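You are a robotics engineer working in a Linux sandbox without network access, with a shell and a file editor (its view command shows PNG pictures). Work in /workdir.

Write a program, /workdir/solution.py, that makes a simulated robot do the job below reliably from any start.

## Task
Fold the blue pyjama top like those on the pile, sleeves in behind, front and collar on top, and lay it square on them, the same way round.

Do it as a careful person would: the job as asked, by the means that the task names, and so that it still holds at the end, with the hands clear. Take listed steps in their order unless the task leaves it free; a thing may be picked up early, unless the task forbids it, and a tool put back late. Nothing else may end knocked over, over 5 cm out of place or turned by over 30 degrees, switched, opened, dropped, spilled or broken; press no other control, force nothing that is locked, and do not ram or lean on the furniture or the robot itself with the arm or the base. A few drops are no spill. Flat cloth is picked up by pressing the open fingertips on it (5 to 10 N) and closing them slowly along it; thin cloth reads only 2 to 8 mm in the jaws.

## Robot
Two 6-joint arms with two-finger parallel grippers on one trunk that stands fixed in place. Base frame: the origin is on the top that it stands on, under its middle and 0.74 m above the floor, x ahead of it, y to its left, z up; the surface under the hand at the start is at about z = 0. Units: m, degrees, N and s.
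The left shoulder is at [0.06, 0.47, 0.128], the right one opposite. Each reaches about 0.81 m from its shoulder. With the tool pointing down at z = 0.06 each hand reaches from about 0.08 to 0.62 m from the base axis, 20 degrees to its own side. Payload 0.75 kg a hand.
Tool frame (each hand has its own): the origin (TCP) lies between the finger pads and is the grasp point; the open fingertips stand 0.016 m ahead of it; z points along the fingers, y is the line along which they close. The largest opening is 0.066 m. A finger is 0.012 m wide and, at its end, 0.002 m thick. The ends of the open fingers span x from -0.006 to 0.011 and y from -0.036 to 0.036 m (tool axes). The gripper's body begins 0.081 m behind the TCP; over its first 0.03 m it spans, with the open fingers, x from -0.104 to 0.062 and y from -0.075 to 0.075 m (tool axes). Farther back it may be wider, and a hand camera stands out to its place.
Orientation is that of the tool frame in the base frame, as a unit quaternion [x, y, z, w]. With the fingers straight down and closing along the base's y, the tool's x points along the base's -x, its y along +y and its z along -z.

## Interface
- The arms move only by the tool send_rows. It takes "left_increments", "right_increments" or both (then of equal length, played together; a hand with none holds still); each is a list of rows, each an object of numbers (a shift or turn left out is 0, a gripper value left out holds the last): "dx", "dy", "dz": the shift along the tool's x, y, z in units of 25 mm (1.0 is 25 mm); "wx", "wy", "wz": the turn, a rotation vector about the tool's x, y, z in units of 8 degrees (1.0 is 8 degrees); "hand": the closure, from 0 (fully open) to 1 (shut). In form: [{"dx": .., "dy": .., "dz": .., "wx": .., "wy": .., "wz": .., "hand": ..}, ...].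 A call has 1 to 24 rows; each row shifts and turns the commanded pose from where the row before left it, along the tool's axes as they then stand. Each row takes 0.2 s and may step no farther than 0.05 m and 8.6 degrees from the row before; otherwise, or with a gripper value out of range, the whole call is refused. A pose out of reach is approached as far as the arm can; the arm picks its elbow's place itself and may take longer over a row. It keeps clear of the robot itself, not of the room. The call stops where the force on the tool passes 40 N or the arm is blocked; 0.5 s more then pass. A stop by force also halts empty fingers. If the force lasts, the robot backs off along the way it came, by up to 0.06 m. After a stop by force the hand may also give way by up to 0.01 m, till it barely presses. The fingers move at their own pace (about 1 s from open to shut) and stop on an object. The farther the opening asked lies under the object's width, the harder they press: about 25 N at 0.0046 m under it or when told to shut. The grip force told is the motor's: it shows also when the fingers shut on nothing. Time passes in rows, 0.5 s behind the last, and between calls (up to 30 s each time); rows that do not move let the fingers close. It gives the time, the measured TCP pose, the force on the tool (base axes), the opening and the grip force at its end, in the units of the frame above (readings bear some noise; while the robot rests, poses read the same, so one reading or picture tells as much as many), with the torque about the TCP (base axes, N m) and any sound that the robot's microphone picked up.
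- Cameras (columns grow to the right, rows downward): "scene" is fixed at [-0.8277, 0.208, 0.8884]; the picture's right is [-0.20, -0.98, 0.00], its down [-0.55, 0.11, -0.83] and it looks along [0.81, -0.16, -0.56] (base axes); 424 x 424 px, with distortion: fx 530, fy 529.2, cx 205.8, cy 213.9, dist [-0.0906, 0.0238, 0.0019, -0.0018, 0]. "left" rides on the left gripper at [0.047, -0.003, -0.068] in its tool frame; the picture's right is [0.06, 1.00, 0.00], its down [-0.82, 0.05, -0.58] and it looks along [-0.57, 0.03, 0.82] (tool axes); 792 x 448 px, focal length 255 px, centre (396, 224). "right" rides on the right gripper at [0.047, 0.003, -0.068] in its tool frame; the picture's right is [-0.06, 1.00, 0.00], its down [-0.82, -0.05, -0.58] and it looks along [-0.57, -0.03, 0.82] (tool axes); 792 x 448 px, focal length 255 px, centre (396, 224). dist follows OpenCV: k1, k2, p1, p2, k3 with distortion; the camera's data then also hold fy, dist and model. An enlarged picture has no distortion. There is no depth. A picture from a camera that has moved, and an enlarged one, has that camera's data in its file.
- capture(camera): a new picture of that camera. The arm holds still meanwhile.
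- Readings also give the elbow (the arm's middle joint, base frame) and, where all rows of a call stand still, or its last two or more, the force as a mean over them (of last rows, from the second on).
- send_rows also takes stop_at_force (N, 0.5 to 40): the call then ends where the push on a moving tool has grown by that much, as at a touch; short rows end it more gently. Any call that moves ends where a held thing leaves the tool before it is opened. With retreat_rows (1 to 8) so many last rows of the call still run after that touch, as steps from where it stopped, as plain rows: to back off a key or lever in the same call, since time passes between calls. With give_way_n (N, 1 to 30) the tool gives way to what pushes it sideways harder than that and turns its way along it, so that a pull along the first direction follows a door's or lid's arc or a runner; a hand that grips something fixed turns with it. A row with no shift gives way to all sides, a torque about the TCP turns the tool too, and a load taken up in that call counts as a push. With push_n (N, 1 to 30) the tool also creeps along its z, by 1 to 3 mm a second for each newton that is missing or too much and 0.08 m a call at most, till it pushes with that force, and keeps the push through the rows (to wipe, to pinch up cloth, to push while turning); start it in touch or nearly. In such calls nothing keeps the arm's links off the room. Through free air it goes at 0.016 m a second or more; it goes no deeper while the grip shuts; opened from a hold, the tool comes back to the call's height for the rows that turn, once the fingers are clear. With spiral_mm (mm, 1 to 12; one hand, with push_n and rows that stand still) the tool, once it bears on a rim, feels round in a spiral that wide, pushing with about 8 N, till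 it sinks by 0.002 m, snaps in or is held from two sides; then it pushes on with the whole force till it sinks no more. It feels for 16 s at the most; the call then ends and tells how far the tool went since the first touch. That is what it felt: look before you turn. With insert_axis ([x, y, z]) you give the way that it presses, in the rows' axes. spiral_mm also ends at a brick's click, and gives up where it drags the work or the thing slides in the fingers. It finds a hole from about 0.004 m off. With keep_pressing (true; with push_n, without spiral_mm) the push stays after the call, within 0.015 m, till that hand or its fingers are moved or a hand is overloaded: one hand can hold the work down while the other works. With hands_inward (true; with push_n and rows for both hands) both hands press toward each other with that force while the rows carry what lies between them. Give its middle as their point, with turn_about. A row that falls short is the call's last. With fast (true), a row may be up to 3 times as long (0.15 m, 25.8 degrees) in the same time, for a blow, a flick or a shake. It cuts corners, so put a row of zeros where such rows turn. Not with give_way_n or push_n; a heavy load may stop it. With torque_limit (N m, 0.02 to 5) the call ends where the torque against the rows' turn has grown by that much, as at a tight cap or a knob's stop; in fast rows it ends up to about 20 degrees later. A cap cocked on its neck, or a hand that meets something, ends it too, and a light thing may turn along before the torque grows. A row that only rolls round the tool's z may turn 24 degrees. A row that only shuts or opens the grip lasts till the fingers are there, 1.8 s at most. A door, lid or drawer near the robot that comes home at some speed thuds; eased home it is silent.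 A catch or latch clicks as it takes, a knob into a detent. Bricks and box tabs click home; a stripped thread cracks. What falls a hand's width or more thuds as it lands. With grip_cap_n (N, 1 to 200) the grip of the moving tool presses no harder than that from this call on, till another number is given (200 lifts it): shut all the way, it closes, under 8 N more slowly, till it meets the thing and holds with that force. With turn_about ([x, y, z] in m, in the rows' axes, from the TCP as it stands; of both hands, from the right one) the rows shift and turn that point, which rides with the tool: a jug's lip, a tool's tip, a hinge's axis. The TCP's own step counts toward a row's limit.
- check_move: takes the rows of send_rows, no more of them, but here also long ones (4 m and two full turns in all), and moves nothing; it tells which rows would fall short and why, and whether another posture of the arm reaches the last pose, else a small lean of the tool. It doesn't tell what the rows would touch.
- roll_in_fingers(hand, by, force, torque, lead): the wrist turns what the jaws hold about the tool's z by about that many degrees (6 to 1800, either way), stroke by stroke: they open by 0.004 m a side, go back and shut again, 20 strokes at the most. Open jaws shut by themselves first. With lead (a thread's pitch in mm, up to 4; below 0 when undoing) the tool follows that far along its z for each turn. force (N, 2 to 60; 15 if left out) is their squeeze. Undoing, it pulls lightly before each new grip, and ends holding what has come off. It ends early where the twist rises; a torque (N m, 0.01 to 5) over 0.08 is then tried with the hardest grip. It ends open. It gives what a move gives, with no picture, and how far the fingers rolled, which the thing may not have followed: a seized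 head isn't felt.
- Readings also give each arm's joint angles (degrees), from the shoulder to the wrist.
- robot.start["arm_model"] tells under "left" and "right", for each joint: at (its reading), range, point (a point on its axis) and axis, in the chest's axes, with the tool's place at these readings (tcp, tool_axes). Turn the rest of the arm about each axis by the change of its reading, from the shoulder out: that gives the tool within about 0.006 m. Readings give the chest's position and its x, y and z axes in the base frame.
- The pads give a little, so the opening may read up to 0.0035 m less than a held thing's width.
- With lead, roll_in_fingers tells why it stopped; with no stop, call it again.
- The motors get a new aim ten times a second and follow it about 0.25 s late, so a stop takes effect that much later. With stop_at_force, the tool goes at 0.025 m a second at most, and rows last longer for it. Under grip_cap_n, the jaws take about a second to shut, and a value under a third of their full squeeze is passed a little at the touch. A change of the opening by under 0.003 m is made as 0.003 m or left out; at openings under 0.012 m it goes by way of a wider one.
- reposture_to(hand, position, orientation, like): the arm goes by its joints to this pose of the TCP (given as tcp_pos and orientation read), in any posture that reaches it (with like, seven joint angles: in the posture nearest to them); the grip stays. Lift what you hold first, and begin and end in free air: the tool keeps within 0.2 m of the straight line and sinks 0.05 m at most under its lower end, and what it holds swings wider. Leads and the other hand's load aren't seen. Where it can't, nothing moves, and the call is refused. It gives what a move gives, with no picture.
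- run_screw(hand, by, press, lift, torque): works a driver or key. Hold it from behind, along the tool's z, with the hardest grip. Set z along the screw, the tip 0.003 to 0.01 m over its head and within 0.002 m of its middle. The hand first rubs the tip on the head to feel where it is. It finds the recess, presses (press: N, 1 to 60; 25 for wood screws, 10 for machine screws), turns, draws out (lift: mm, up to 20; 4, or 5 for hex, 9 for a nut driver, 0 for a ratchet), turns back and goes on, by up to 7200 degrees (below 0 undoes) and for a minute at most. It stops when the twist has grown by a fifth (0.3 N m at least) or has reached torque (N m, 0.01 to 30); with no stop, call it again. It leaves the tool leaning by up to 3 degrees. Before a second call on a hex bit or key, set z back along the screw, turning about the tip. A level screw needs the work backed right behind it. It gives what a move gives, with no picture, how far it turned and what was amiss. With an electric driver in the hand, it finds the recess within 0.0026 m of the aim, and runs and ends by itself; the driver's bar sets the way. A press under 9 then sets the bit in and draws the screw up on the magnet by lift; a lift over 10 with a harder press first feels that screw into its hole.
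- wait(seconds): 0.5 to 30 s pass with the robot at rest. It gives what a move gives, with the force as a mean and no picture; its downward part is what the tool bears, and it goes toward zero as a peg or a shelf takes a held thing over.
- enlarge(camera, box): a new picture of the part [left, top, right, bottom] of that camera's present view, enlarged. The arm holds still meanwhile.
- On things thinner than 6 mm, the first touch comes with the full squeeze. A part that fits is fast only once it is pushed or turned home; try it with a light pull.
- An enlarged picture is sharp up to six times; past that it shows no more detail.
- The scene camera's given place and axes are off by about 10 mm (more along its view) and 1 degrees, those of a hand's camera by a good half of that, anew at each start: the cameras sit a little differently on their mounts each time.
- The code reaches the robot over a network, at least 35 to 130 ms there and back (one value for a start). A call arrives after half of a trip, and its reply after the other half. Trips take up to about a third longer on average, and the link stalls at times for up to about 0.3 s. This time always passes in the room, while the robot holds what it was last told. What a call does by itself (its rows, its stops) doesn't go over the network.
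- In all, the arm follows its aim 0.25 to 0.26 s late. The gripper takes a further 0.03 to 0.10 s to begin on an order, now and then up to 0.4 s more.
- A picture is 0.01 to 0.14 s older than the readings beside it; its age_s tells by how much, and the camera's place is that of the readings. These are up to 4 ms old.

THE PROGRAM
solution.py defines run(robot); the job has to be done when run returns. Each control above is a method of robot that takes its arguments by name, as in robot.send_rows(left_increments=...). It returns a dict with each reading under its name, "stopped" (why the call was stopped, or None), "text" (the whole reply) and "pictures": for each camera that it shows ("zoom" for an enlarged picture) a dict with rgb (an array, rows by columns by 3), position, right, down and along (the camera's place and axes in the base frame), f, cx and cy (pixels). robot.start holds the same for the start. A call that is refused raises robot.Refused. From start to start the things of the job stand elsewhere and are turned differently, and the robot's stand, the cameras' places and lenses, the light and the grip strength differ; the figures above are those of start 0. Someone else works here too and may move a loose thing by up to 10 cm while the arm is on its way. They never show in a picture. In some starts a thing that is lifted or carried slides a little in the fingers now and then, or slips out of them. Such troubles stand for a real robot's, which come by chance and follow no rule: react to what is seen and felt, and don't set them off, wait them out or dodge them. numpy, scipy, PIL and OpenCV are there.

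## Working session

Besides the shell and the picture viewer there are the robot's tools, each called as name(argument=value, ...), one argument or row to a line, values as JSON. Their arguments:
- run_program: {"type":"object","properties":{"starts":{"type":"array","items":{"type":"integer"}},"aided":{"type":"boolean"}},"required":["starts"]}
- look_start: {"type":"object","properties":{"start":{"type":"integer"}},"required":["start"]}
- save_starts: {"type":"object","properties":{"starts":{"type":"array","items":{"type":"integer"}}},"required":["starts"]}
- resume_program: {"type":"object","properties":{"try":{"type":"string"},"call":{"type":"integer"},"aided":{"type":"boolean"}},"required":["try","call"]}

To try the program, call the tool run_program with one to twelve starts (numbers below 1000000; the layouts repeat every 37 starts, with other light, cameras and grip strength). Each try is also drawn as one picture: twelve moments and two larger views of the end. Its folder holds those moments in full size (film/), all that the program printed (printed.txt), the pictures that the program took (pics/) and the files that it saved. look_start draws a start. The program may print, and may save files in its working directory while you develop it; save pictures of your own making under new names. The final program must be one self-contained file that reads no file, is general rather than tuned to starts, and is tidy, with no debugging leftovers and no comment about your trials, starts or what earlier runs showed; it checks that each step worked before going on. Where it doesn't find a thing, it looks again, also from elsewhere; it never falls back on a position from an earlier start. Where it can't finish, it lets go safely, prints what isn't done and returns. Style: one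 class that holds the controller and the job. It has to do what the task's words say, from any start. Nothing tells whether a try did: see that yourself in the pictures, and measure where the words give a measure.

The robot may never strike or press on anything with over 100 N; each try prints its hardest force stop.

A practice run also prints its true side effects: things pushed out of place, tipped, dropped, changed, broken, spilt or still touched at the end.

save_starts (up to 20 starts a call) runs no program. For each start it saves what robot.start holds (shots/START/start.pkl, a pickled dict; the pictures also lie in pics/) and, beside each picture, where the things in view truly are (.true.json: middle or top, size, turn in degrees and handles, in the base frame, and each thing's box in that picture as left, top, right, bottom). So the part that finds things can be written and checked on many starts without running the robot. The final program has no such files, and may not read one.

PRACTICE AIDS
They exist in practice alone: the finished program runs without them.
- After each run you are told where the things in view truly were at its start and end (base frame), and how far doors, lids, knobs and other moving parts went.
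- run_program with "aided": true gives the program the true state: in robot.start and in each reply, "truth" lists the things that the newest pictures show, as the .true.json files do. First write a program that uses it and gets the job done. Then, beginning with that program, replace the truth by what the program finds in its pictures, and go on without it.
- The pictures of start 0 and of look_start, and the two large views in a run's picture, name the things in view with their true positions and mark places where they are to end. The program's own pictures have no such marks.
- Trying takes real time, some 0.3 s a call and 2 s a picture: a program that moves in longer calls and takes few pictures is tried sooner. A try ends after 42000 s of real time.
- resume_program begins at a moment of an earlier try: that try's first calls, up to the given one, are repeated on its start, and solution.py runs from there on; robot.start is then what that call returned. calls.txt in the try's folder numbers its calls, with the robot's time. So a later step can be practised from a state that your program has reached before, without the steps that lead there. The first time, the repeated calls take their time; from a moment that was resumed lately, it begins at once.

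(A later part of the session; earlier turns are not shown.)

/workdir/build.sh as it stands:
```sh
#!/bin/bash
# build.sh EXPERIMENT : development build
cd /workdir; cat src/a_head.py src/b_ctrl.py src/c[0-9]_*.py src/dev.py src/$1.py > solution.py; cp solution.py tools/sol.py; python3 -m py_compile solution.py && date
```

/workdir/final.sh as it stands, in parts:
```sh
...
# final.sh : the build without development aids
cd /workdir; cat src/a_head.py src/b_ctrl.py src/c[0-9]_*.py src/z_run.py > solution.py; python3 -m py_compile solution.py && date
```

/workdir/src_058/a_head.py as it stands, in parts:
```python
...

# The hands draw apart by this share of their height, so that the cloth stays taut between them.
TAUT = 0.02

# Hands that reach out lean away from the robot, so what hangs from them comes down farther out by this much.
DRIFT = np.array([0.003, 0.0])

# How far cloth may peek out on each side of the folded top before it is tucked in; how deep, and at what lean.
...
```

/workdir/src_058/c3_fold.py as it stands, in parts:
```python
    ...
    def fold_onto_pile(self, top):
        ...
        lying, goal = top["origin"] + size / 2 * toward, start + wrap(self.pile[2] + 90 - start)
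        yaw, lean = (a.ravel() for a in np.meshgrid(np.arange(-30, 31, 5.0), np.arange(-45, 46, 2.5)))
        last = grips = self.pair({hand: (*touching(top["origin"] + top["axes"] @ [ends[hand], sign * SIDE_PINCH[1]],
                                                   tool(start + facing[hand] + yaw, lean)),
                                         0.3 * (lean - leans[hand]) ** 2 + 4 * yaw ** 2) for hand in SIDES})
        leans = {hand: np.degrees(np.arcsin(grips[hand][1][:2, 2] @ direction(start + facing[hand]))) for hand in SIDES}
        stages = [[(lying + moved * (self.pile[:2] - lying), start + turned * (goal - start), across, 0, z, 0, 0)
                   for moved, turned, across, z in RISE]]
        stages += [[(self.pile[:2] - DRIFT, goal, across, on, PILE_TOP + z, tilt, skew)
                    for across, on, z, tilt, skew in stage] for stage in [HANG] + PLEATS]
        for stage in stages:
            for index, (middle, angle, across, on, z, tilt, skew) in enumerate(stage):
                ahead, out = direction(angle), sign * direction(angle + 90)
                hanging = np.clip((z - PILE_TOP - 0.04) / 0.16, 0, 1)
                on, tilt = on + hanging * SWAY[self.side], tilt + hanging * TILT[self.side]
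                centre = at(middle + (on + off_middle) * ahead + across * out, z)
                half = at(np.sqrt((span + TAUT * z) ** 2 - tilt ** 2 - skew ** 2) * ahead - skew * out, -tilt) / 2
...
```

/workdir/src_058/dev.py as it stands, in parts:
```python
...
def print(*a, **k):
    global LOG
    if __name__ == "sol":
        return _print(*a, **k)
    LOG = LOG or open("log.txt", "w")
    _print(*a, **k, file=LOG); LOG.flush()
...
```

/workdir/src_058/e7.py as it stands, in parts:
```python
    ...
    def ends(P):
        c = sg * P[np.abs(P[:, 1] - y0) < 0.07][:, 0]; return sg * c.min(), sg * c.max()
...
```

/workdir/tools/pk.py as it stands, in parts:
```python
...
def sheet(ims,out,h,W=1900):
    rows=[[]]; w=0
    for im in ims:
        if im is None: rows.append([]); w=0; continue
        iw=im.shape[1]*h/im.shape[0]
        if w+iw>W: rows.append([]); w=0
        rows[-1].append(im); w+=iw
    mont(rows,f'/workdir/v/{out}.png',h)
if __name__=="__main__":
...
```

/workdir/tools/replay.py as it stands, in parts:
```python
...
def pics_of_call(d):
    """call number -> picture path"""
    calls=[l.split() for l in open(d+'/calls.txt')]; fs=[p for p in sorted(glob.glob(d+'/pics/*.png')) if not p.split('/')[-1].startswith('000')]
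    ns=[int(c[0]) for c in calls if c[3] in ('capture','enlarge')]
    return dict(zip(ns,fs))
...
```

```bash
cd /workdir; for d in runs/058_start*; do echo ${d##*start}: $(cat $d/printed.txt | head -5); done; cat tools/rerun.py; cat tools/fp.py; ls runs/058_start1074 runs/058_start1074/film; ls runs/058_start1074/pics | tail -20
```

```text
1074:
1077:
1080:
1083:
1086:
1089:
1092:
1095:
1098:
1101:
1104:
1107:
"""rerun.py RUN start: feeds a FINAL-build try's pictures to the dev build (tools/sol.py) on the kinematic stand-in.
Writes the dev log and pictures to runs/RUN_startS/re/ (needs save_starts of that start)."""
import sys,os; sys.path.insert(0,'/workdir/tools')
from fake import *; from replay import picture,pics_of_call
from sol import *
run,k=sys.argv[1],int(sys.argv[2]); d=f'/workdir/runs/{run}_start{k}'; os.makedirs(d+'/re',exist_ok=True)
class Feed(Fake):
    def __init__(s,k):
        super().__init__(k); s.q=list(pics_of_call(d).items()); s.start['truth']=[]; s.st['truth']=[]
    def nxt(s,name):
        if not s.q: raise SystemExit('pictures used up')
        n,f=s.q.pop(0)
        if name not in f.split('/')[-1]: raise SystemExit(f'diverged at call {n}: wanted {name}, have {f}')
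        spy.n=n-1; return dict(s.st,pictures={name:picture(f)})
    def capture(s,camera): return s.nxt(camera)
    def enlarge(s,camera,box): return s.nxt('zoom')
r=Feed(k); os.chdir(d+'/re'); log=open('log.txt','w'); sol.print=lambda *a,**kw:str(a[0]).startswith("   #") or (log.write(' '.join(map(str,a))+'\n'),log.flush())
f=sol.DevFolder(r); spy=f.robot; f.scene=f.both=f.finish=lambda *a,**k:None; f.fake_number=k
f.work()
"""fp.py RUN start first_call out [last_call]: the hand pictures of a try from a call on."""
import sys,glob,cv2; sys.path.insert(0,'/workdir/tools')
from pk import sheet
from replay import pics_of_call
run,s,a,out=sys.argv[1],sys.argv[2],int(sys.argv[3]),sys.argv[4]; b=int(sys.argv[5]) if len(sys.argv)>5 else 9999
ims=[]
for n,f in pics_of_call(f'/workdir/runs/{run}_start{s}').items():
    if a<=n<=b:
        im=cv2.imread(f); cv2.putText(im,f"{s} #{n} {f.split('/')[-1][4:-4]}",(5,40),0,1.3,(0,0,255),3); ims.append(im)
print(len(ims)); sheet(ims,out,int(sys.argv[6]) if len(sys.argv)>6 else 210)
runs/058_start1074:
calls.txt
film
film.png
pics
printed.txt
solution.py

runs/058_start1074/film:
00_0s.png
01_23s.png
02_42s.png
03_65s.png
04_89s.png
05_115s.png
06_136s.png
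07_173s.png
08_205s.png
09_256s.png
10_307s.png
11_364s.png
258_right.json
258_right.png
261_left.json
261_left.png
262_right.json
262_right.png
265_left.json
265_left.png
266_zoom.json
266_zoom.png
286_left.json
286_left.png
295_left.json
295_left.png
302_left.json
302_left.png
310_right.json
310_right.png
318_right.json
318_right.png
```

save_starts(
  starts=[1074,1077,1080,1083,1086,1089,1092,1095,1098,1101,1104,1107],
)

```text
shots/1074: start.pkl, pics/000_scene.true.json, pics/000_right.true.json, pics/000_left.true.json
shots/1077: start.pkl, pics/000_scene.true.json, pics/000_right.true.json, pics/000_left.true.json
shots/1080: start.pkl, pics/000_scene.true.json, pics/000_right.true.json, pics/000_left.true.json
shots/1083: start.pkl, pics/000_scene.true.json, pics/000_right.true.json, pics/000_left.true.json
shots/1086: start.pkl, pics/000_scene.true.json, pics/000_right.true.json, pics/000_left.true.json
shots/1089: start.pkl, pics/000_scene.true.json, pics/000_right.true.json, pics/000_left.true.json
shots/1092: start.pkl, pics/000_scene.true.json, pics/000_right.true.json, pics/000_left.true.json
shots/1095: start.pkl, pics/000_scene.true.json, pics/000_right.true.json, pics/000_left.true.json
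shots/1098: start.pkl, pics/000_scene.true.json, pics/000_right.true.json, pics/000_left.true.json
shots/1101: start.pkl, pics/000_scene.true.json, pics/000_right.true.json, pics/000_left.true.json
shots/1104: start.pkl, pics/000_scene.true.json, pics/000_right.true.json, pics/000_left.true.json
shots/1107: start.pkl, pics/000_scene.true.json, pics/000_right.true.json, pics/000_left.true.json
```

View /workdir/runs/058_start1095/film.png

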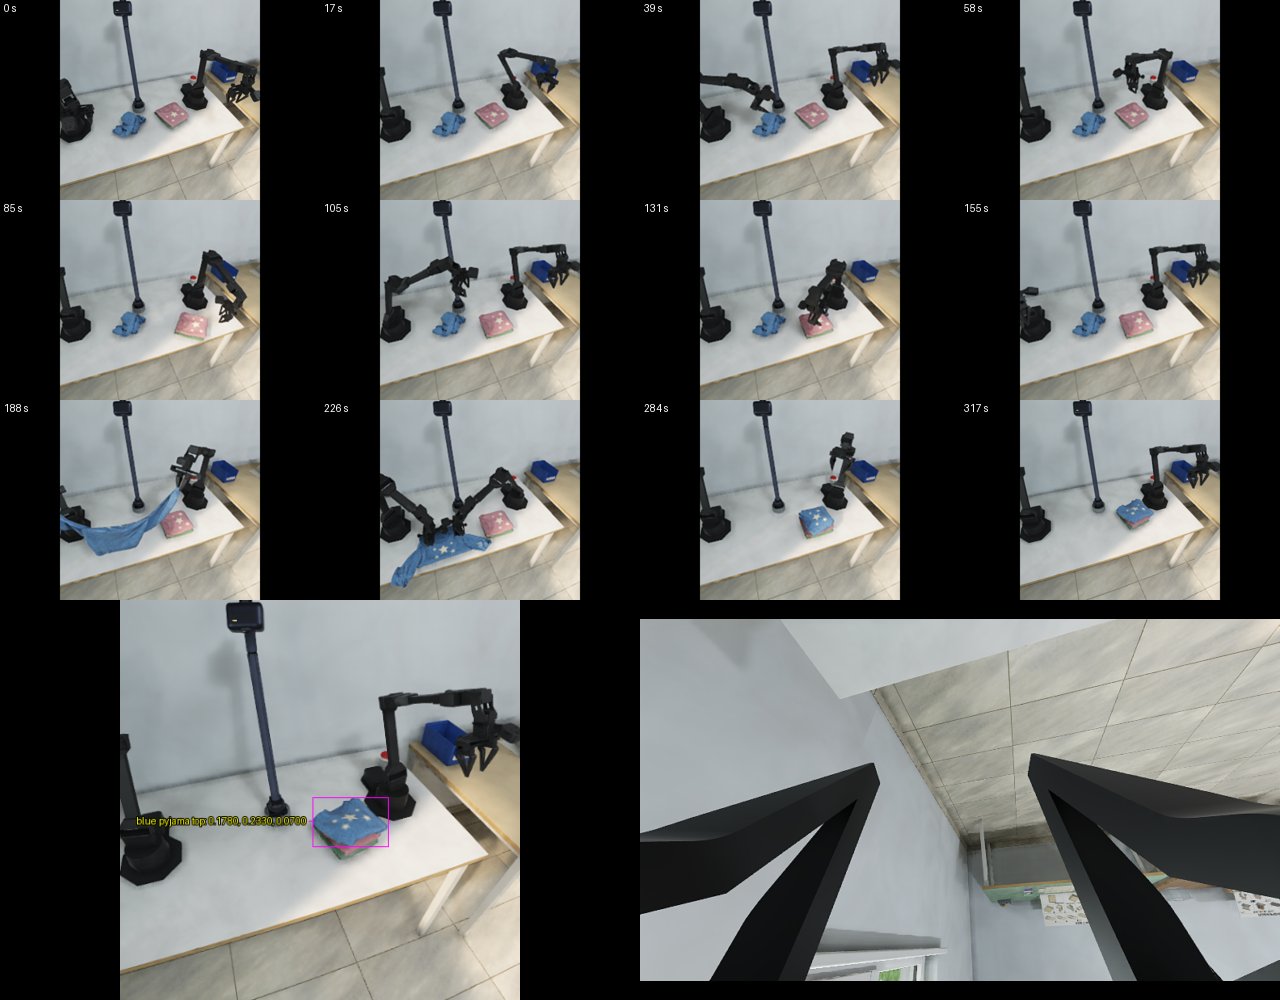

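```bash
cd /workdir; cp solution.py /tmp/final_058.py; ./build.sh e26 >/dev/null; cp /tmp/final_058.py solution.py; S="1074 1077 1080 1083 1086 1089 1092 1095 1098 1101 1104 1107"; time (echo $S | xargs -n1 -P2 sh -c 'OMP_NUM_THREADS=1 python3 tools/rerun.py 058 $0 2>&1 | tail -1'); for s in $S; do echo "== $s" $(grep -c TUCK runs/058_start$s/re/log.txt) tucks; grep -E "sides|SLID" runs/058_start$s/re/log.txt | cut -c1-110; done
```

```text
  z = rot(2, -holds[h][1]) @ r[h][1][:, 2]; return f"lean {np.degrees(np.arcsin(z[0])):3.0f}/{holds[h][2]:3.0f} cant {angle_of(-z[2], z[1]):3.0f}"
== 1074 0 tucks
SLID True goal [  0.257   0.205 180.   ] seen [  0.252   0.198 176.645] true [0. 0. 0.]
   sides [(40, 102, 98), (86, 112, 100), (-12, 118, 113), (-22, 95, 84)] pile [0. 0. 0.] seen [   0.252    0.2
SLID True goal [ 0.29   0.269 69.619] seen [   0.312    0.26  -290.274] true [0. 0. 0.]
== 1077 0 tucks
SLID True goal [  0.257   0.205 180.   ] seen [  0.248   0.2   173.628] true [0. 0. 0.]
   sides [(50, 100, 92), (58, 103, 93), (-18, 119, 115), (60, 96, 88)] pile [0. 0. 0.] seen [  0.241   0.202 1
SLID True goal [ 0.131  0.214 82.896] seen [ 0.14   0.22  85.447] true [0. 0. 0.]
== 1080 0 tucks
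SLID True goal [  0.257   0.205 180.   ] seen [  0.256   0.198 170.377] true [0. 0. 0.]
   sides [(10, 108, 103), (78, 98, 88), (26, 104, 101), (34, 102, 95)] pile [0. 0. 0.] seen [  0.253   0.202 1
SLID True goal [  0.306   0.391 118.472] seen [  0.306   0.41  128.653] true [0. 0. 0.]
== 1083 0 tucks
SLID True goal [ 0.273 -0.205  0.   ] seen [ 0.272 -0.202  0.191] true [0. 0. 0.]
   sides [(-58, 114, 106), (46, 101, 92), (-52, 107, 93), (60, 97, 92)] pile [0. 0. 0.] seen [ 0.277 -0.202  3
SLID True goal [  0.198  -0.265 -61.564] seen [  0.18   -0.276 -52.703] true [0. 0. 0.]
== 1086 0 tucks
SLID True goal [  0.257   0.207 180.   ] seen [  0.266   0.218 174.538] true [0. 0. 0.]
   sides [(84, 102, 87), (70, 104, 93), (-30, 113, 111), (56, 97, 89)] pile [0. 0. 0.] seen [   0.259    0.223
SLID True goal [  0.337   0.516 110.184] seen [   0.346    0.51  -253.605] true [0. 0. 0.]
== 1089 0 tucks
SLID True goal [ 0.273 -0.205  0.   ] seen [ 0.28  -0.196 -5.433] true [0. 0. 0.]
   sides [(74, 105, 97), (42, 114, 99), (-80, 106, 89), (-50, 97, 87)] pile [0. 0. 0.] seen [ 0.283 -0.202 -1.
SLID True goal [  0.23   -0.289 -91.598] seen [  0.218  -0.28  -89.515] true [0. 0. 0.]
== 1092 0 tucks
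SLID True goal [ 0.273 -0.205  0.   ] seen [ 0.278 -0.202  7.545] true [0. 0. 0.]
   sides [(68, 110, 102), (-6, 103, 93), (-60, 118, 104), (-38, 110, 100)] pile [0. 0. 0.] seen [ 0.282 -0.208
SLID True goal [   0.247   -0.238 -122.871] seen [   0.248   -0.226 -120.535] true [0. 0. 0.]
== 1095 0 tucks
SLID True goal [  0.257   0.205 180.   ] seen [  0.24    0.198 178.891] true [0. 0. 0.]
   sides [(26, 104, 101), (58, 105, 86), (-56, 110, 104), (82, 99, 83)] pile [0. 0. 0.] seen [   0.241    0.20
SLID True goal [  0.161   0.222 109.602] seen [   0.172    0.224 -249.955] true [0. 0. 0.]
== 1098 0 tucks
SLID True goal [  0.257   0.217 180.   ] seen [  0.276   0.214 178.808] true [0. 0. 0.]
   sides [(44, 107, 102), (78, 113, 100), (-8, 116, 115), (78, 97, 83)] pile [0. 0. 0.] seen [   0.27     0.21
SLID True goal [ 0.332  0.392 58.732] seen [   0.332    0.392 -305.594] true [0. 0. 0.]
== 1101 0 tucks
SLID True goal [  0.257   0.205 180.   ] seen [  0.254   0.202 181.404] true [0. 0. 0.]
   sides [(54, 103, 96), (58, 113, 99), (40, 117, 113), (-22, 99, 88)] pile [0. 0. 0.] seen [   0.25     0.202
SLID True goal [  0.26    0.285 124.357] seen [   0.266    0.29  -235.977] true [0. 0. 0.]
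== 1104 1 tucks
SLID True goal [  0.257   0.205 180.   ] seen [  0.252   0.208 168.886] true [0. 0. 0.]
   sides [(70, 104, 89), (78, 118, 99), (0, 114, 112), (-52, 104, 89)] pile [0. 0. 0.] seen [  0.248   0.208 1
   sides [(70, 104, 90), (72, 114, 98), (-4, 114, 112), (-50, 104, 89)] pile [0. 0. 0.] seen [  0.248   0.208 
SLID True goal [ 0.213  0.236 65.173] seen [ 0.224  0.224 66.694] true [0. 0. 0.]
== 1107 1 tucks
SLID True goal [ 0.273 -0.205  0.   ] seen [ 0.276 -0.202  0.68 ] true [0. 0. 0.]
   sides [(74, 108, 95), (90, 113, 93), (-72, 113, 98), (-10, 95, 91)] pile [0. 0. 0.] seen [ 0.28  -0.21   3.
   sides [(66, 106, 96), (58, 106, 93), (-74, 113, 98), (-6, 95, 92)] pile [0. 0. 0.] seen [ 0.28  -0.21   3.9
SLID True goal [   0.176   -0.26  -103.408] seen [   0.174   -0.236 -104.374] true [0. 0. 0.]
real	3m6.175s
user	5m41.139s
sys	0m20.515s
```

```bash
cd /workdir; cat > tools/fin.py <<'E'
"""fin.py RUN out starts...: for FINAL tries, the overhead view after folding (rectified) and the last hand picture of the pile."""
import sys,glob,cv2,numpy as np; sys.path.insert(0,'/workdir/tools')
from scipy import ndimage
run,out=sys.argv[1:3]; cols=[]
def crop(im,n=290):
    b,g,r=[im[...,k].astype(float) for k in range(3)]; m=(b-r>0.22*b+6)&(g>r+0.3*(b-r))&(b>50); m=ndimage.binary_opening(m,iterations=3); L,c=ndimage.label(m); k=np.bincount(L.ravel())[1:].argmax()+1
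    ys,xs=np.nonzero(L==k); c=((xs.min()+xs.max())/2,(ys.min()+ys.max())/2); s=int(1.3*max(np.ptp(xs),np.ptp(ys)))
    return cv2.resize(cv2.getRectSubPix(im,(s,s),c),(n,n),interpolation=cv2.INTER_CUBIC)
for s in sys.argv[3:]:
    d=f'/workdir/runs/{run}_start{s}'; o=sorted(glob.glob(d+'/re/s*_out.jpg'))
    a=cv2.resize(cv2.imread(o[-1]),(290,290)) if o else np.zeros((290,290,3),'u1'); cv2.putText(a,s,(4,20),0,.7,(0,0,255),2)
    cols.append(np.vstack([a,crop(cv2.imread(sorted(glob.glob(d+'/pics/*.png'))[-1]))]))
while len(cols)%6: cols.append(0*cols[0])
cv2.imwrite(f'/workdir/v/{out}.png',np.vstack([np.hstack(cols[k:k+6]) for k in range(0,len(cols),6)]))
E
python3 tools/fin.py 058 f58 1074 1077 1080 1083 1086 1089 1092 1095 1098 1101 1104 1107
```

```text
(no output)
```

View /workdir/v/f58.png

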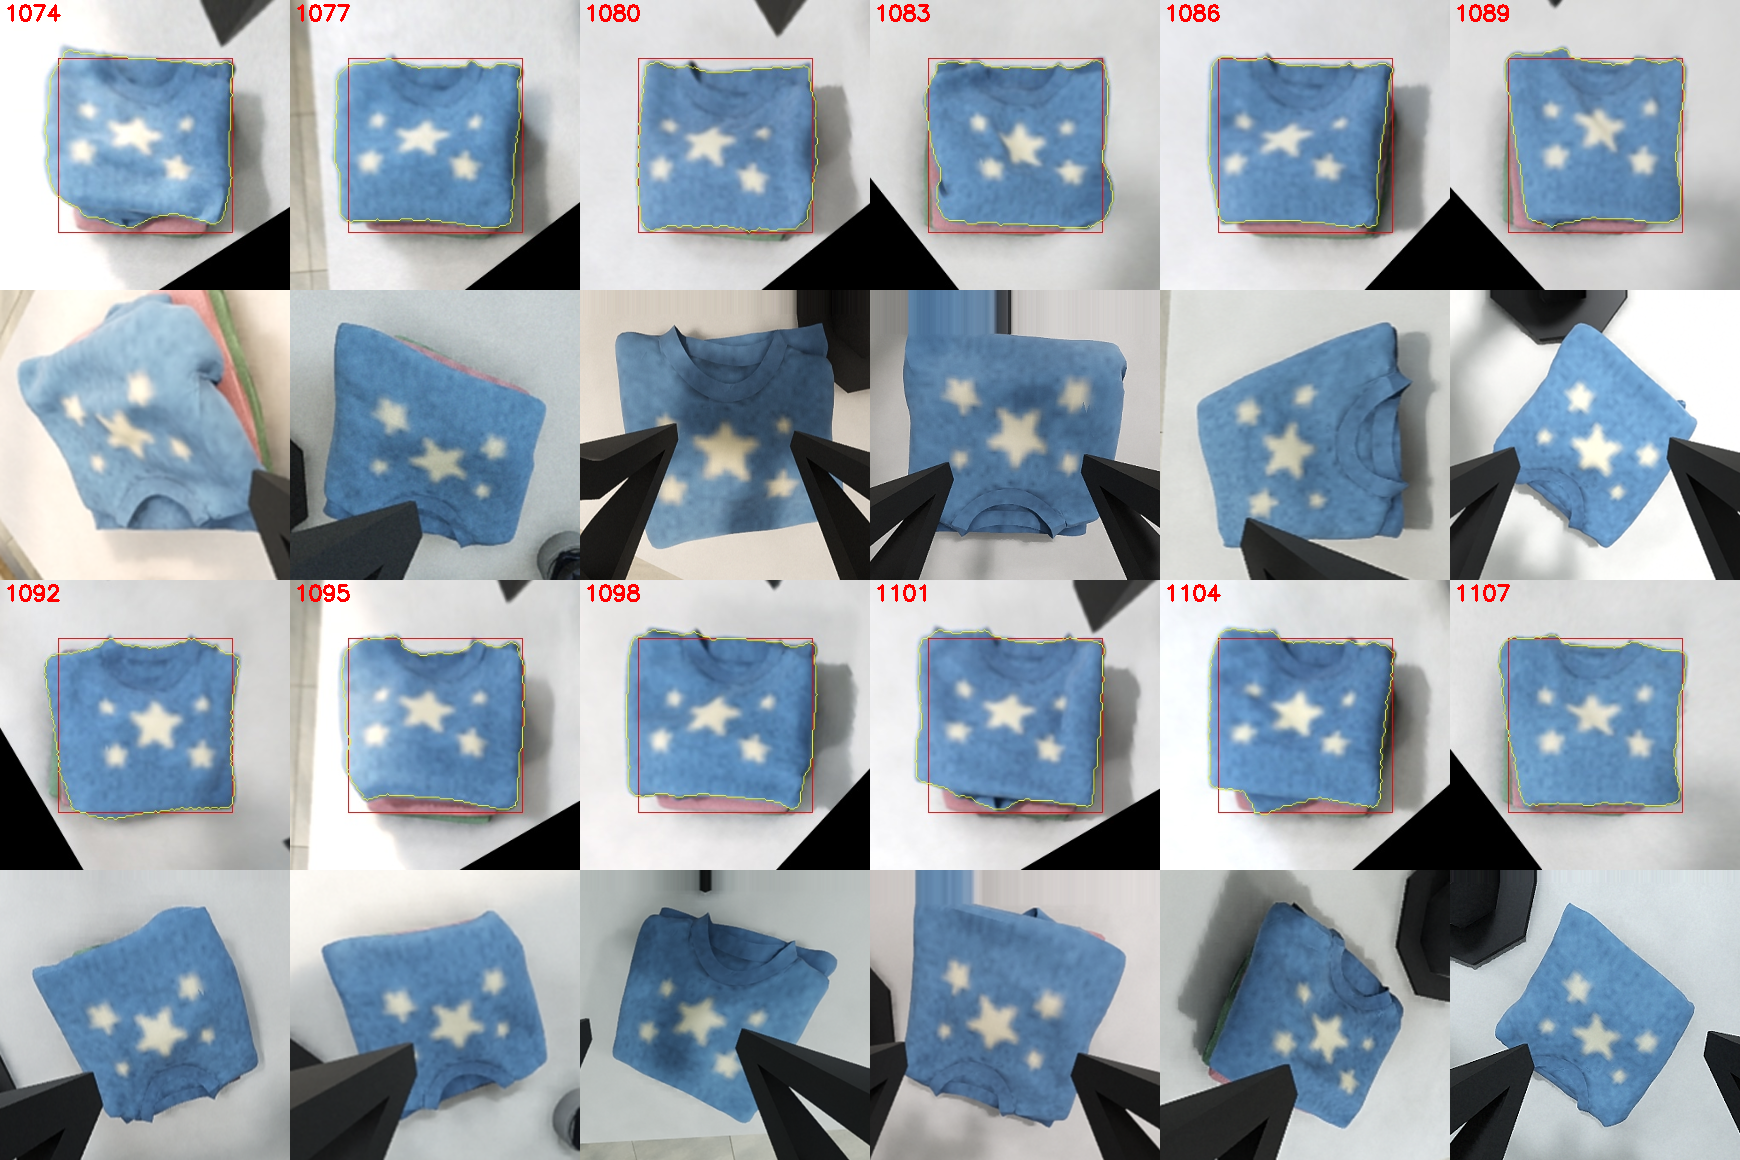

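```bash
cd /workdir; python3 - <<'E'
import cv2,glob,numpy as np
from scipy import ndimage
ims=[]
for d in sorted(glob.glob('runs/058_start*')):
    im=cv2.imread(sorted(glob.glob(d+'/film/*.png'))[-1]); F=cv2.imread(d+'/film.png')[600:,120:520]
    m=(F[...,0]>230)&(F[...,2]>230)&(F[...,1]<40); ys,xs=np.nonzero(m)
    b,g,r=[im[...,k].astype(float) for k in range(3)]; m=(b-r>0.22*b+6)&(g>r+0.36*(b-r))&(b>70); m=ndimage.binary_opening(m,iterations=2); L,c=ndimage.label(m); k=np.bincount(L.ravel())[1:].argmax()+1
    ys,xs=np.nonzero(L==k); c=((xs.min()+xs.max())/2,(ys.min()+ys.max())/2+4); s=int(1.7*max(np.ptp(xs),np.ptp(ys)))
    a=cv2.resize(cv2.getRectSubPix(im,(s,s),c),(270,270),interpolation=cv2.INTER_CUBIC); cv2.putText(a,d[-4:],(4,20),0,.7,(0,0,255),2); ims.append(a)
top=np.vstack([np.hstack(ims[:6]),np.hstack(ims[6:])])
P=sorted(glob.glob('runs/058_start1074/pics/*.png'))[-3:]
low=np.hstack([cv2.resize(cv2.imread(p),(540,305)) for p in P])
cv2.imwrite('v/e58.png',np.vstack([top,low]))
E
```

```text
Traceback (most recent call last):
  File "<stdin>", line 7, in <module>
ValueError: attempt to get argmax of an empty sequence
```

View /workdir/v/e58.png

```text
The path /workdir/v/e58.png does not exist. Please provide a valid path.
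```

```bash
cd /workdir; cat > tools/ends.py <<'E'
import cv2,glob,sys,numpy as np
from scipy import ndimage
ims=[]
for d in sorted(glob.glob(f'/workdir/runs/{sys.argv[1]}_start*')):
    im=cv2.imread(sorted(glob.glob(d+'/film/*.png'))[-1]); w=np.percentile(im.reshape(-1,3),85,axis=0)
    b,g,r=[im[...,k]/w[k]*200 for k in range(3)]; m=(b-r>0.2*b+6)&(g>r+0.36*(b-r))&(b>70); m=ndimage.binary_opening(ndimage.binary_closing(m,iterations=2),iterations=2); L,c=ndimage.label(m); k=np.bincount(L.ravel())[1:].argmax()+1
    ys,xs=np.nonzero(L==k); c=((xs.min()+xs.max())/2,(ys.min()+ys.max())/2+4); s=int(1.7*max(np.ptp(xs),np.ptp(ys)))
    a=cv2.resize(cv2.getRectSubPix(im,(s,s),c),(270,270),interpolation=cv2.INTER_CUBIC); cv2.putText(a,d[-4:],(4,20),0,.7,(0,0,255),2); ims.append(a)
while len(ims)%6: ims.append(0*ims[0])
rows=[np.hstack(ims[k:k+6]) for k in range(0,len(ims),6)]
for s in sys.argv[2:]: rows.append(np.hstack([cv2.resize(cv2.imread(p),(540,305)) for p in sorted(glob.glob(f'/workdir/runs/{sys.argv[1]}_start{s}/pics/*.png'))[-3:]]))
cv2.imwrite('/workdir/v/ends.png',np.vstack(rows))
E
python3 tools/ends.py 058 1074
```

```text
Traceback (most recent call last):
  File "/workdir/tools/ends.py", line 6, in <module>
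    b,g,r=[im[...,k]/w[k]*200 for k in range(3)]; m=(b-r>0.2*b+6)&(g>r+0.36*(b-r))&(b>70); m=ndimage.binary_opening(ndimage.binary_closing(m,iterations=2),iterations=2); L,c=ndimage.label(m); k=np.bincount(L.ravel())[1:].argmax()+1
                                                                                                                                                                                                  ~~~~~~~~~~~~~~~~~~~~~~~~~~~~~~~~~^^
ValueError: attempt to get argmax of an empty sequence
```

View /workdir/v/ends.png

```text
The path /workdir/v/ends.png does not exist. Please provide a valid path.
```

```bash
cd /workdir; python3 - <<'E'
import cv2,glob,numpy as np
ims=[]
for d in sorted(glob.glob('runs/058_start*')):
    f=sorted(glob.glob(d+'/film/*.png'))[-1]; im=cv2.imread(f); print(f,im.shape); a=cv2.resize(im,(400,400)); cv2.putText(a,d[-4:],(4,20),0,.7,(0,0,255),2); ims.append(a)
rows=[np.hstack(ims[k:k+4]) for k in (0,4,8)]
rows.append(np.hstack([cv2.resize(cv2.imread(p),(800,452)) for p in sorted(glob.glob('runs/058_start1074/pics/*.png'))[-2:]]))
cv2.imwrite('v/ends.png',np.vstack(rows))
E
```

```text
runs/058_start1074/film/11_364s.png (400, 640, 3)
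runs/058_start1077/film/11_334s.png (400, 640, 3)
runs/058_start1080/film/11_406s.png (400, 640, 3)
runs/058_start1083/film/11_352s.png (400, 640, 3)
runs/058_start1086/film/11_436s.png (400, 640, 3)
runs/058_start1089/film/11_362s.png (400, 640, 3)
runs/058_start1092/film/11_371s.png (400, 640, 3)
runs/058_start1095/film/11_317s.png (400, 640, 3)
runs/058_start1098/film/11_380s.png (400, 640, 3)
runs/058_start1101/film/11_358s.png (400, 640, 3)
runs/058_start1104/film/11_364s.png (400, 640, 3)
runs/058_start1107/film/11_375s.png (400, 640, 3)
```

View /workdir/v/ends.png

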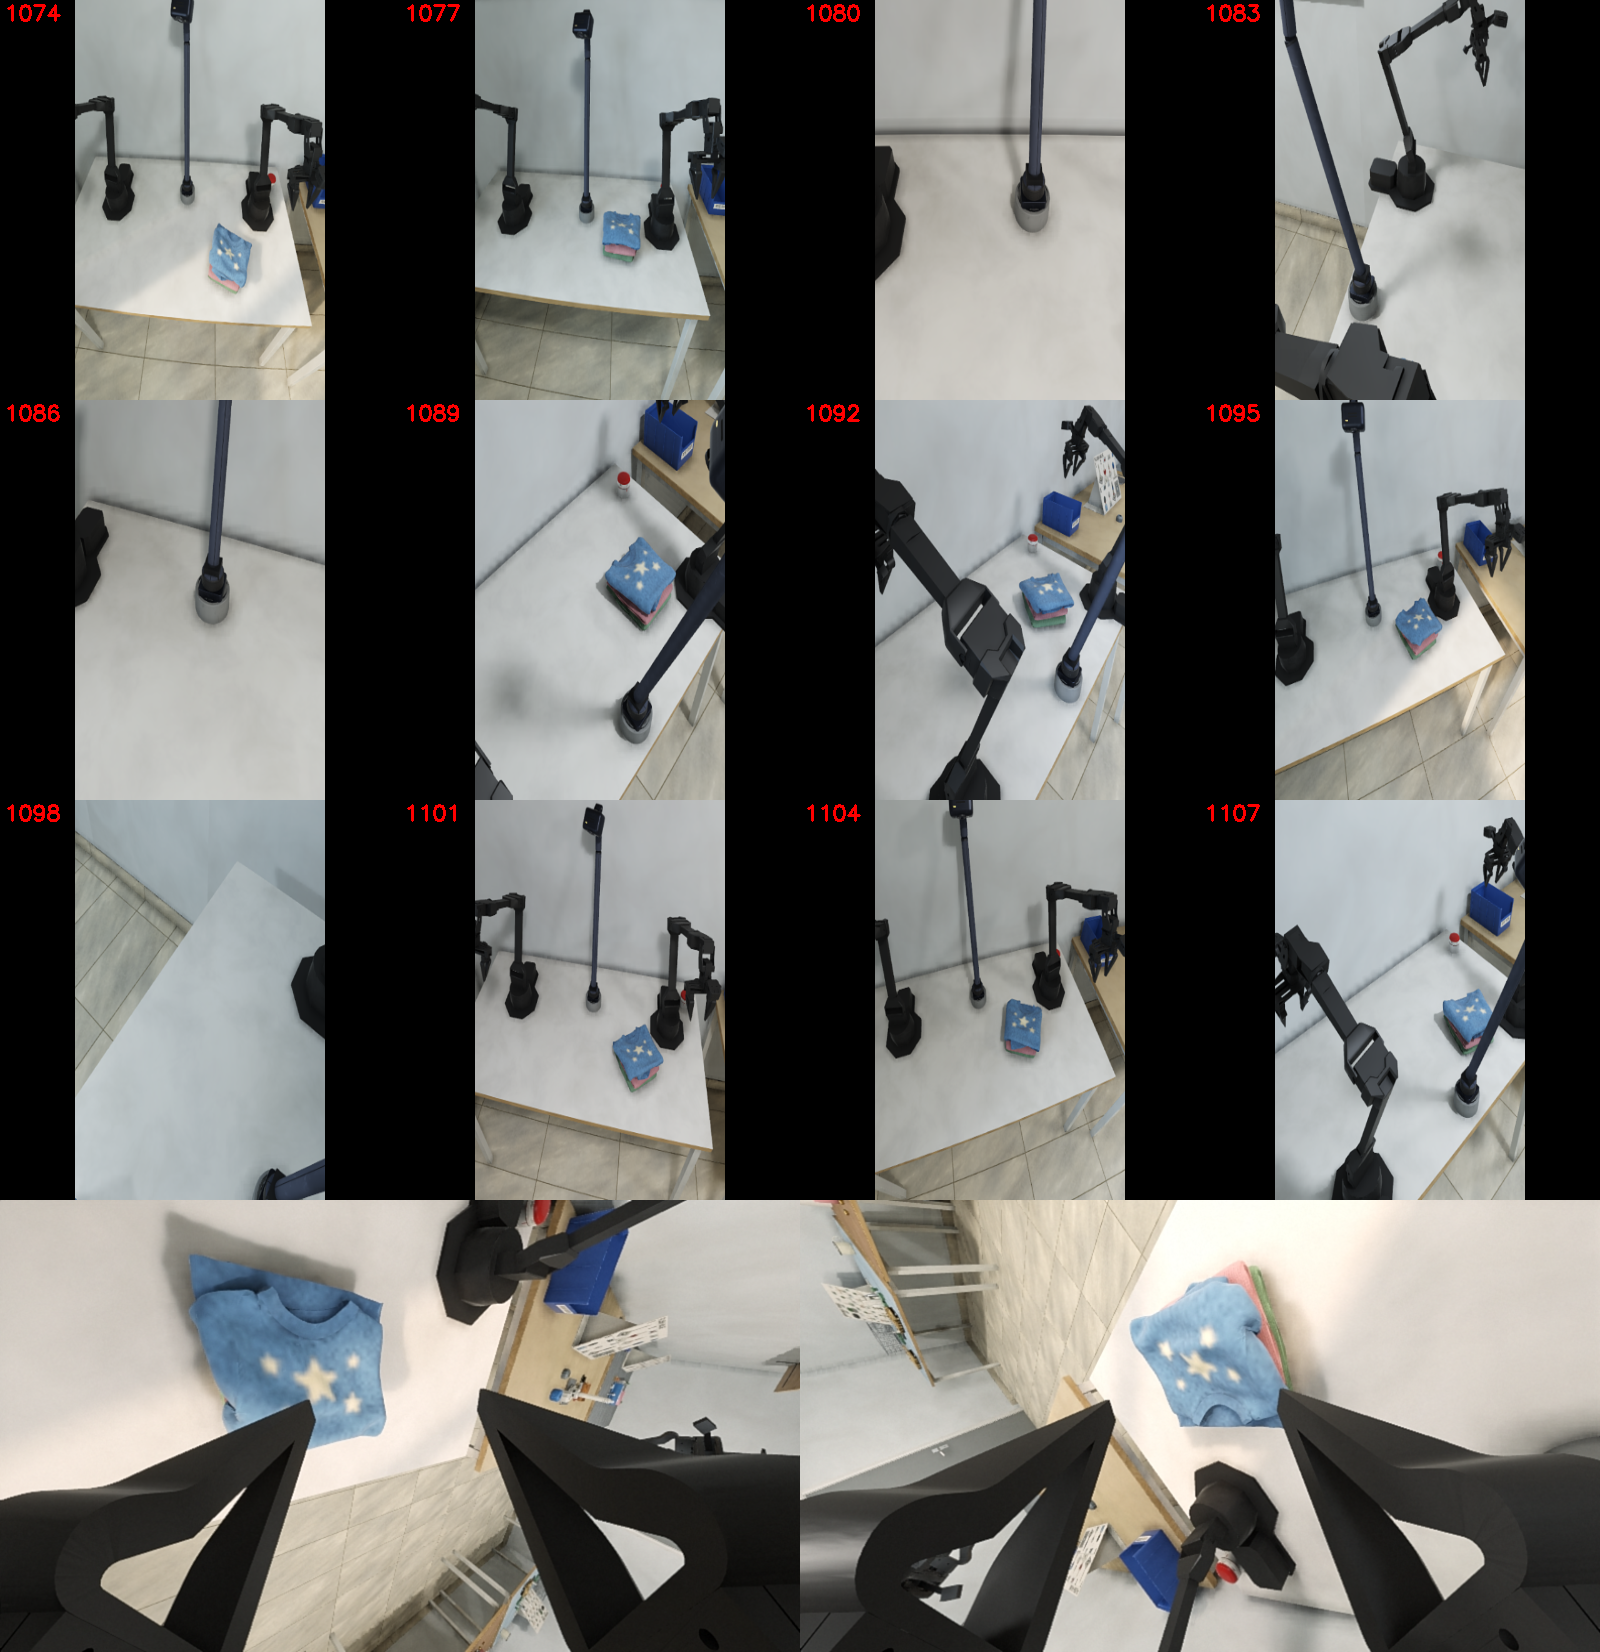

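```bash
cd /workdir; grep -n -A30 "sides" runs/058_start1074/re/log.txt | cut -c1-150; tail -50 runs/058_start1074/calls.txt | cut -c1-150; python3 tools/fp.py 058 1074 240 p74 999 330
```

```text
50:   sides [(40, 102, 98), (86, 112, 100), (-12, 118, 113), (-22, 95, 84)] pile [0. 0. 0.] seen [   0.252    0.215 -178.812]
51-push [ 1.    -6.5    0.075 85.     0.   ] left expect [   0.235    0.142 -206.744]
52-   t=236.2000000000001 seen [   0.232    0.144 -204.744] pink [0. 0. 0.] green [0. 0. 0.]
53-push [ 2.    -6.5    0.105 16.     0.   ] left expect [   0.306    0.072 -243.848]
54-   t=246.9000000000001 seen [   0.302    0.074 -237.848] pink [0. 0. 0.] green [0. 0. 0.]
55-push [  0.    -6.5    0.06 170.     0.  ] right expect [   0.281    0.13  -260.194]
56-   t=257.4000000000001 seen [   0.288    0.122 -260.194] pink [0. 0. 0.] green [0. 0. 0.]
57-push [ 0.   -3.5   0.15  2.    0.  ] right expect [   0.302    0.27  -290.274]
58-   t=268.7000000000001 seen [   0.312    0.26  -290.274] pink [0. 0. 0.] green [0. 0. 0.]
59-SLID True goal [ 0.29   0.269 69.619] seen [   0.312    0.26  -290.274] true [0. 0. 0.]
232 266.0 s wait
233 266.1 s capture
234 266.2 s enlarge
235 272.2 s send_rows
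236 273.4 s send_rows
237 274.5 s send_rows
238 278.6 s send_rows
239 283.1 s send_rows
240 285.8 s send_rows
241 287.4 s wait
242 289.4 s send_rows
243 293.2 s send_rows
244 295.3 s send_rows
245 297.7 s send_rows
246 299.1 s send_rows
247 300.5 s send_rows
248 301.7 s send_rows
249 306.6 s send_rows
250 307.6 s wait
251 307.7 s capture
252 309.6 s send_rows
253 316.1 s send_rows
254 317.4 s send_rows
255 320.4 s send_rows
256 321.6 s send_rows
257 323.1 s send_rows
258 324.3 s wait
259 324.4 s capture
260 327.2 s send_rows
261 328.6 s send_rows
262 332.4 s send_rows
263 333.6 s send_rows
264 335.2 s send_rows
265 336.3 s wait
266 336.4 s capture
267 339.7 s send_rows
268 341.1 s send_rows
269 344.1 s send_rows
270 345.3 s send_rows
271 347.1 s send_rows
272 348.2 s wait
273 348.3 s capture
274 350.6 s send_rows
275 352.0 s send_rows
276 356.6 s send_rows
277 357.8 s send_rows
278 359.6 s send_rows
279 360.7 s wait
280 360.8 s capture
281 364.1 s send_rows
5
```

View /workdir/v/p74.png

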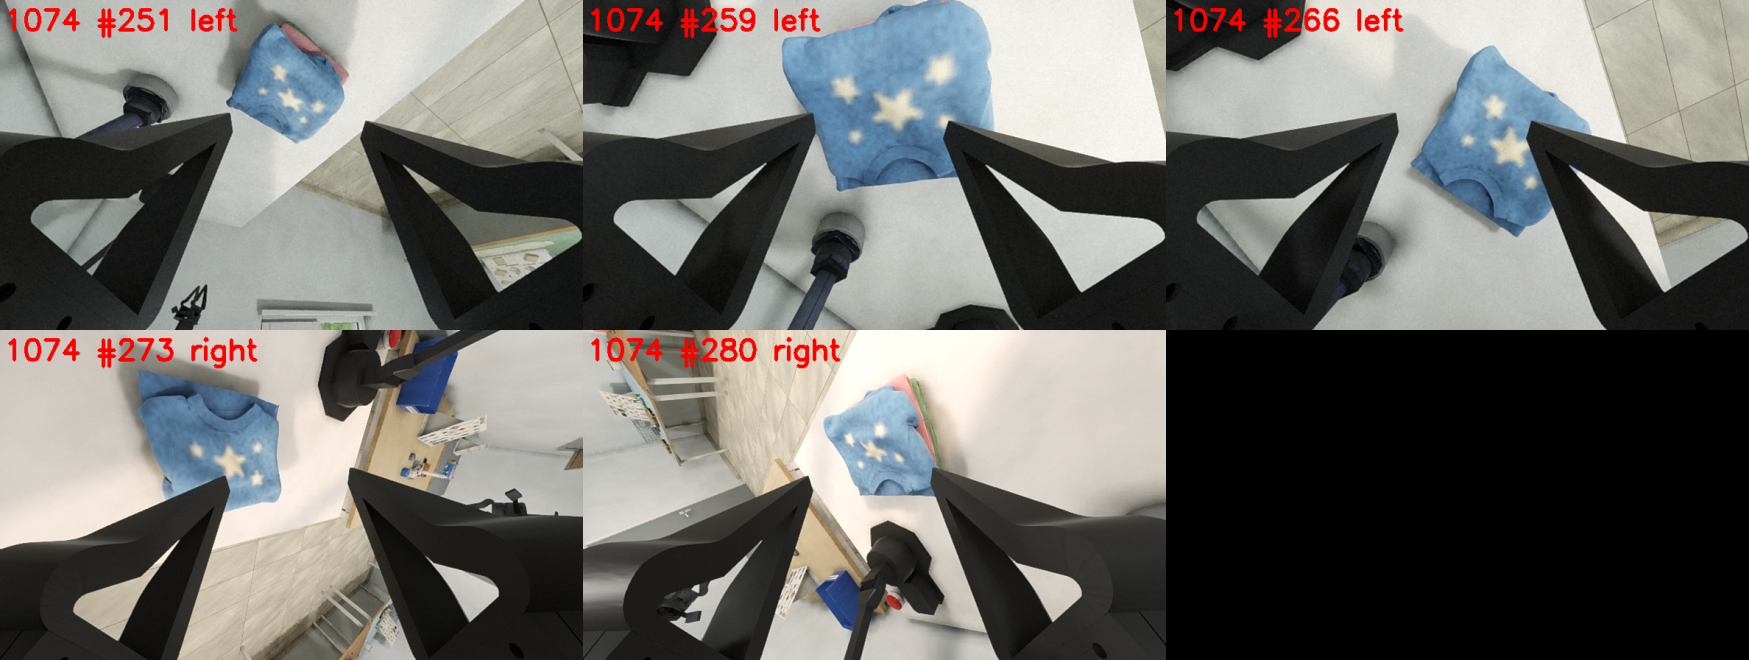

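```bash
cd /workdir; python3 - <<'E'
p='src/a_head.py'; s=open(p).read()
s=s.replace('''# The hands draw apart by this share of their height, so that the cloth stays taut between them.
TAUT = 0.02

# Hands that reach out lean away from the robot, so what hangs from them comes down farther out by this much.
DRIFT = np.array([0.003, 0.0])
''','''# Likewise, how much farther out it comes down, since hands that reach out lean away from the robot.
DRIFT = {1: (0.009, 0.0), -1: (0.003, 0.0)}

# The hands draw apart by this share of their height, so that the cloth stays taut between them.
TAUT = 0.02
''')
open(p,'w').write(s)
p='src/c3_fold.py'; s=open(p).read()
s=s.replace('self.pile[:2] - DRIFT,','self.pile[:2] - DRIFT[self.side],')
open(p,'w').write(s)
E
./final.sh; awk 'length>120 {print FILENAME":"FNR": "length": "$0}' src/a_head.py src/b_ctrl.py src/c[0-9]_*.py; python3 - <<'E'
import ast,re,collections
s=open('/workdir/solution.py').read(); t=ast.parse(s)
names=[]
for n in t.body:
    if isinstance(n,ast.Assign): names+=[x.id for x in ast.walk(n.targets[0]) if isinstance(x,ast.Name)]
    elif isinstance(n,ast.FunctionDef): names.append(n.name)
    elif isinstance(n,ast.ClassDef): names+=[m.name for m in n.body if isinstance(m,ast.FunctionDef)]
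print('unused',[n for n in names if len(re.findall(r'\b'+n+r'\b',s))<2])
for f in ast.walk(t):
    if isinstance(f,ast.FunctionDef):
        st={x.id for x in ast.walk(f) if isinstance(x,ast.Name) and isinstance(x.ctx,ast.Store)}|{a.arg for a in f.args.args}; ld={x.id for x in ast.walk(f) if isinstance(x,ast.Name) and isinstance(x.ctx,ast.Load)}
        if st-ld-{'_'}: print(f.name,st-ld-{'_'})
E
```

```text
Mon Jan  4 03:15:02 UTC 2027
src/a_head.py:70: 121: # Where it is pinched, along it and off its middle line: at its neck and side from the big star on, and from its fold on.
src/a_head.py:86: 122: # The way on which it is lifted by its side: the shares of its way and of its turn to the pile, its offset and its height.
src/a_head.py:87: 123: RISE = [(0, 0, 0.1, 0.08), (0.05, 0, 0.1, 0.2), (0.25, 0.25, 0.08, 0.28), (0.45, 0.5, 0.05, 0.36), (0.62, 0.8, 0.02, 0.44)]
src/a_head.py:414: 122:         offers.append((score.max() * (CELL / HALF_SEEN / 2) ** 2, *MAP[np.unravel_index(score.argmax(), MAP_SHAPE)], yaw))
src/b_ctrl.py:82: 121:         """Poses and costs for fingertips at a place that lean along a heading and close across it, give or take play."""
src/b_ctrl.py:83: 127:         yaw, tilt, flip = (a.ravel() for a in np.meshgrid(np.arange(-play, play + 1, 10.0), np.arange(-40, 56, 5.0), [0, 180]))
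src/b_ctrl.py:90: 121:         """Of each hand's offers (positions, axes, costs), the cheapest two that are in reach and clear of each other."""
src/b_ctrl.py:111: 125:         lean, cant, yaw = (a.ravel() for a in np.meshgrid(np.arange(-40, 106, 5.0), np.arange(-100, 101, 5.0), [-14, 0, 14]))
src/b_ctrl.py:173: 121:         return self.swinging(hand, start, end) if np.isnan(inverse(hand, *curve(np.linspace(0, 1, 49)))).any() else curve
src/b_ctrl.py:215: 124:             plans = list(itertools.product(([goal], singles, singles[::-1], [homes, goal]), (self.swinging, self.straight)))
src/b_ctrl.py:245: 122:         """Move what both hands hold through poses; after a stop, on to the last one. Tells whether they still hold it."""
src/b_ctrl.py:350: 123:         easy = (q[:, 4] > 20) & (np.abs(q[:, 3]) < 60) & (np.abs(q[:, 5]) < 130) & ((p - HAND * axes[..., 2])[:, 0] > 0.15)
src/b_ctrl.py:512: 122:         yaw, tilt, far = np.meshgrid(np.arange(0, 360, 15.0), np.arange(0, 40, 3.0), height + np.array([0, -0.03, -0.06]))
src/c2_spread.py:38: 124:         return {hand: at(spot, PILE_TOP * (on_map(from_pile, spot) < 0)) for hand, spot in zip(SIDES, farthest_spots(free))}
src/c2_spread.py:42: 124:         poses = self.pair({hand: self.fingertip_offers(hand, spots[hand], heading(inward[hand]), 20, 40) for hand in SIDES})
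src/c3_fold.py:10: 123:                 seen = [on_plane(sight, pixel, STARS[star, 2])[:2] for pixel, star in zip(sight["pixels"], sight["stars"])]
src/c3_fold.py:23: 121:         start, facing, leans = heading(toward), {inner: 180, outer: 0}, {inner: COLLAR_LEAN, outer: FOLD_LEAN[self.side]}
src/c3_fold.py:44: 122:         nudges = {hand: 0.004 * way * toward - 0.004 * sign * top["axes"][:, 1] for hand, way in ((inner, 0), (outer, 1))}
unused ['__init__']
```

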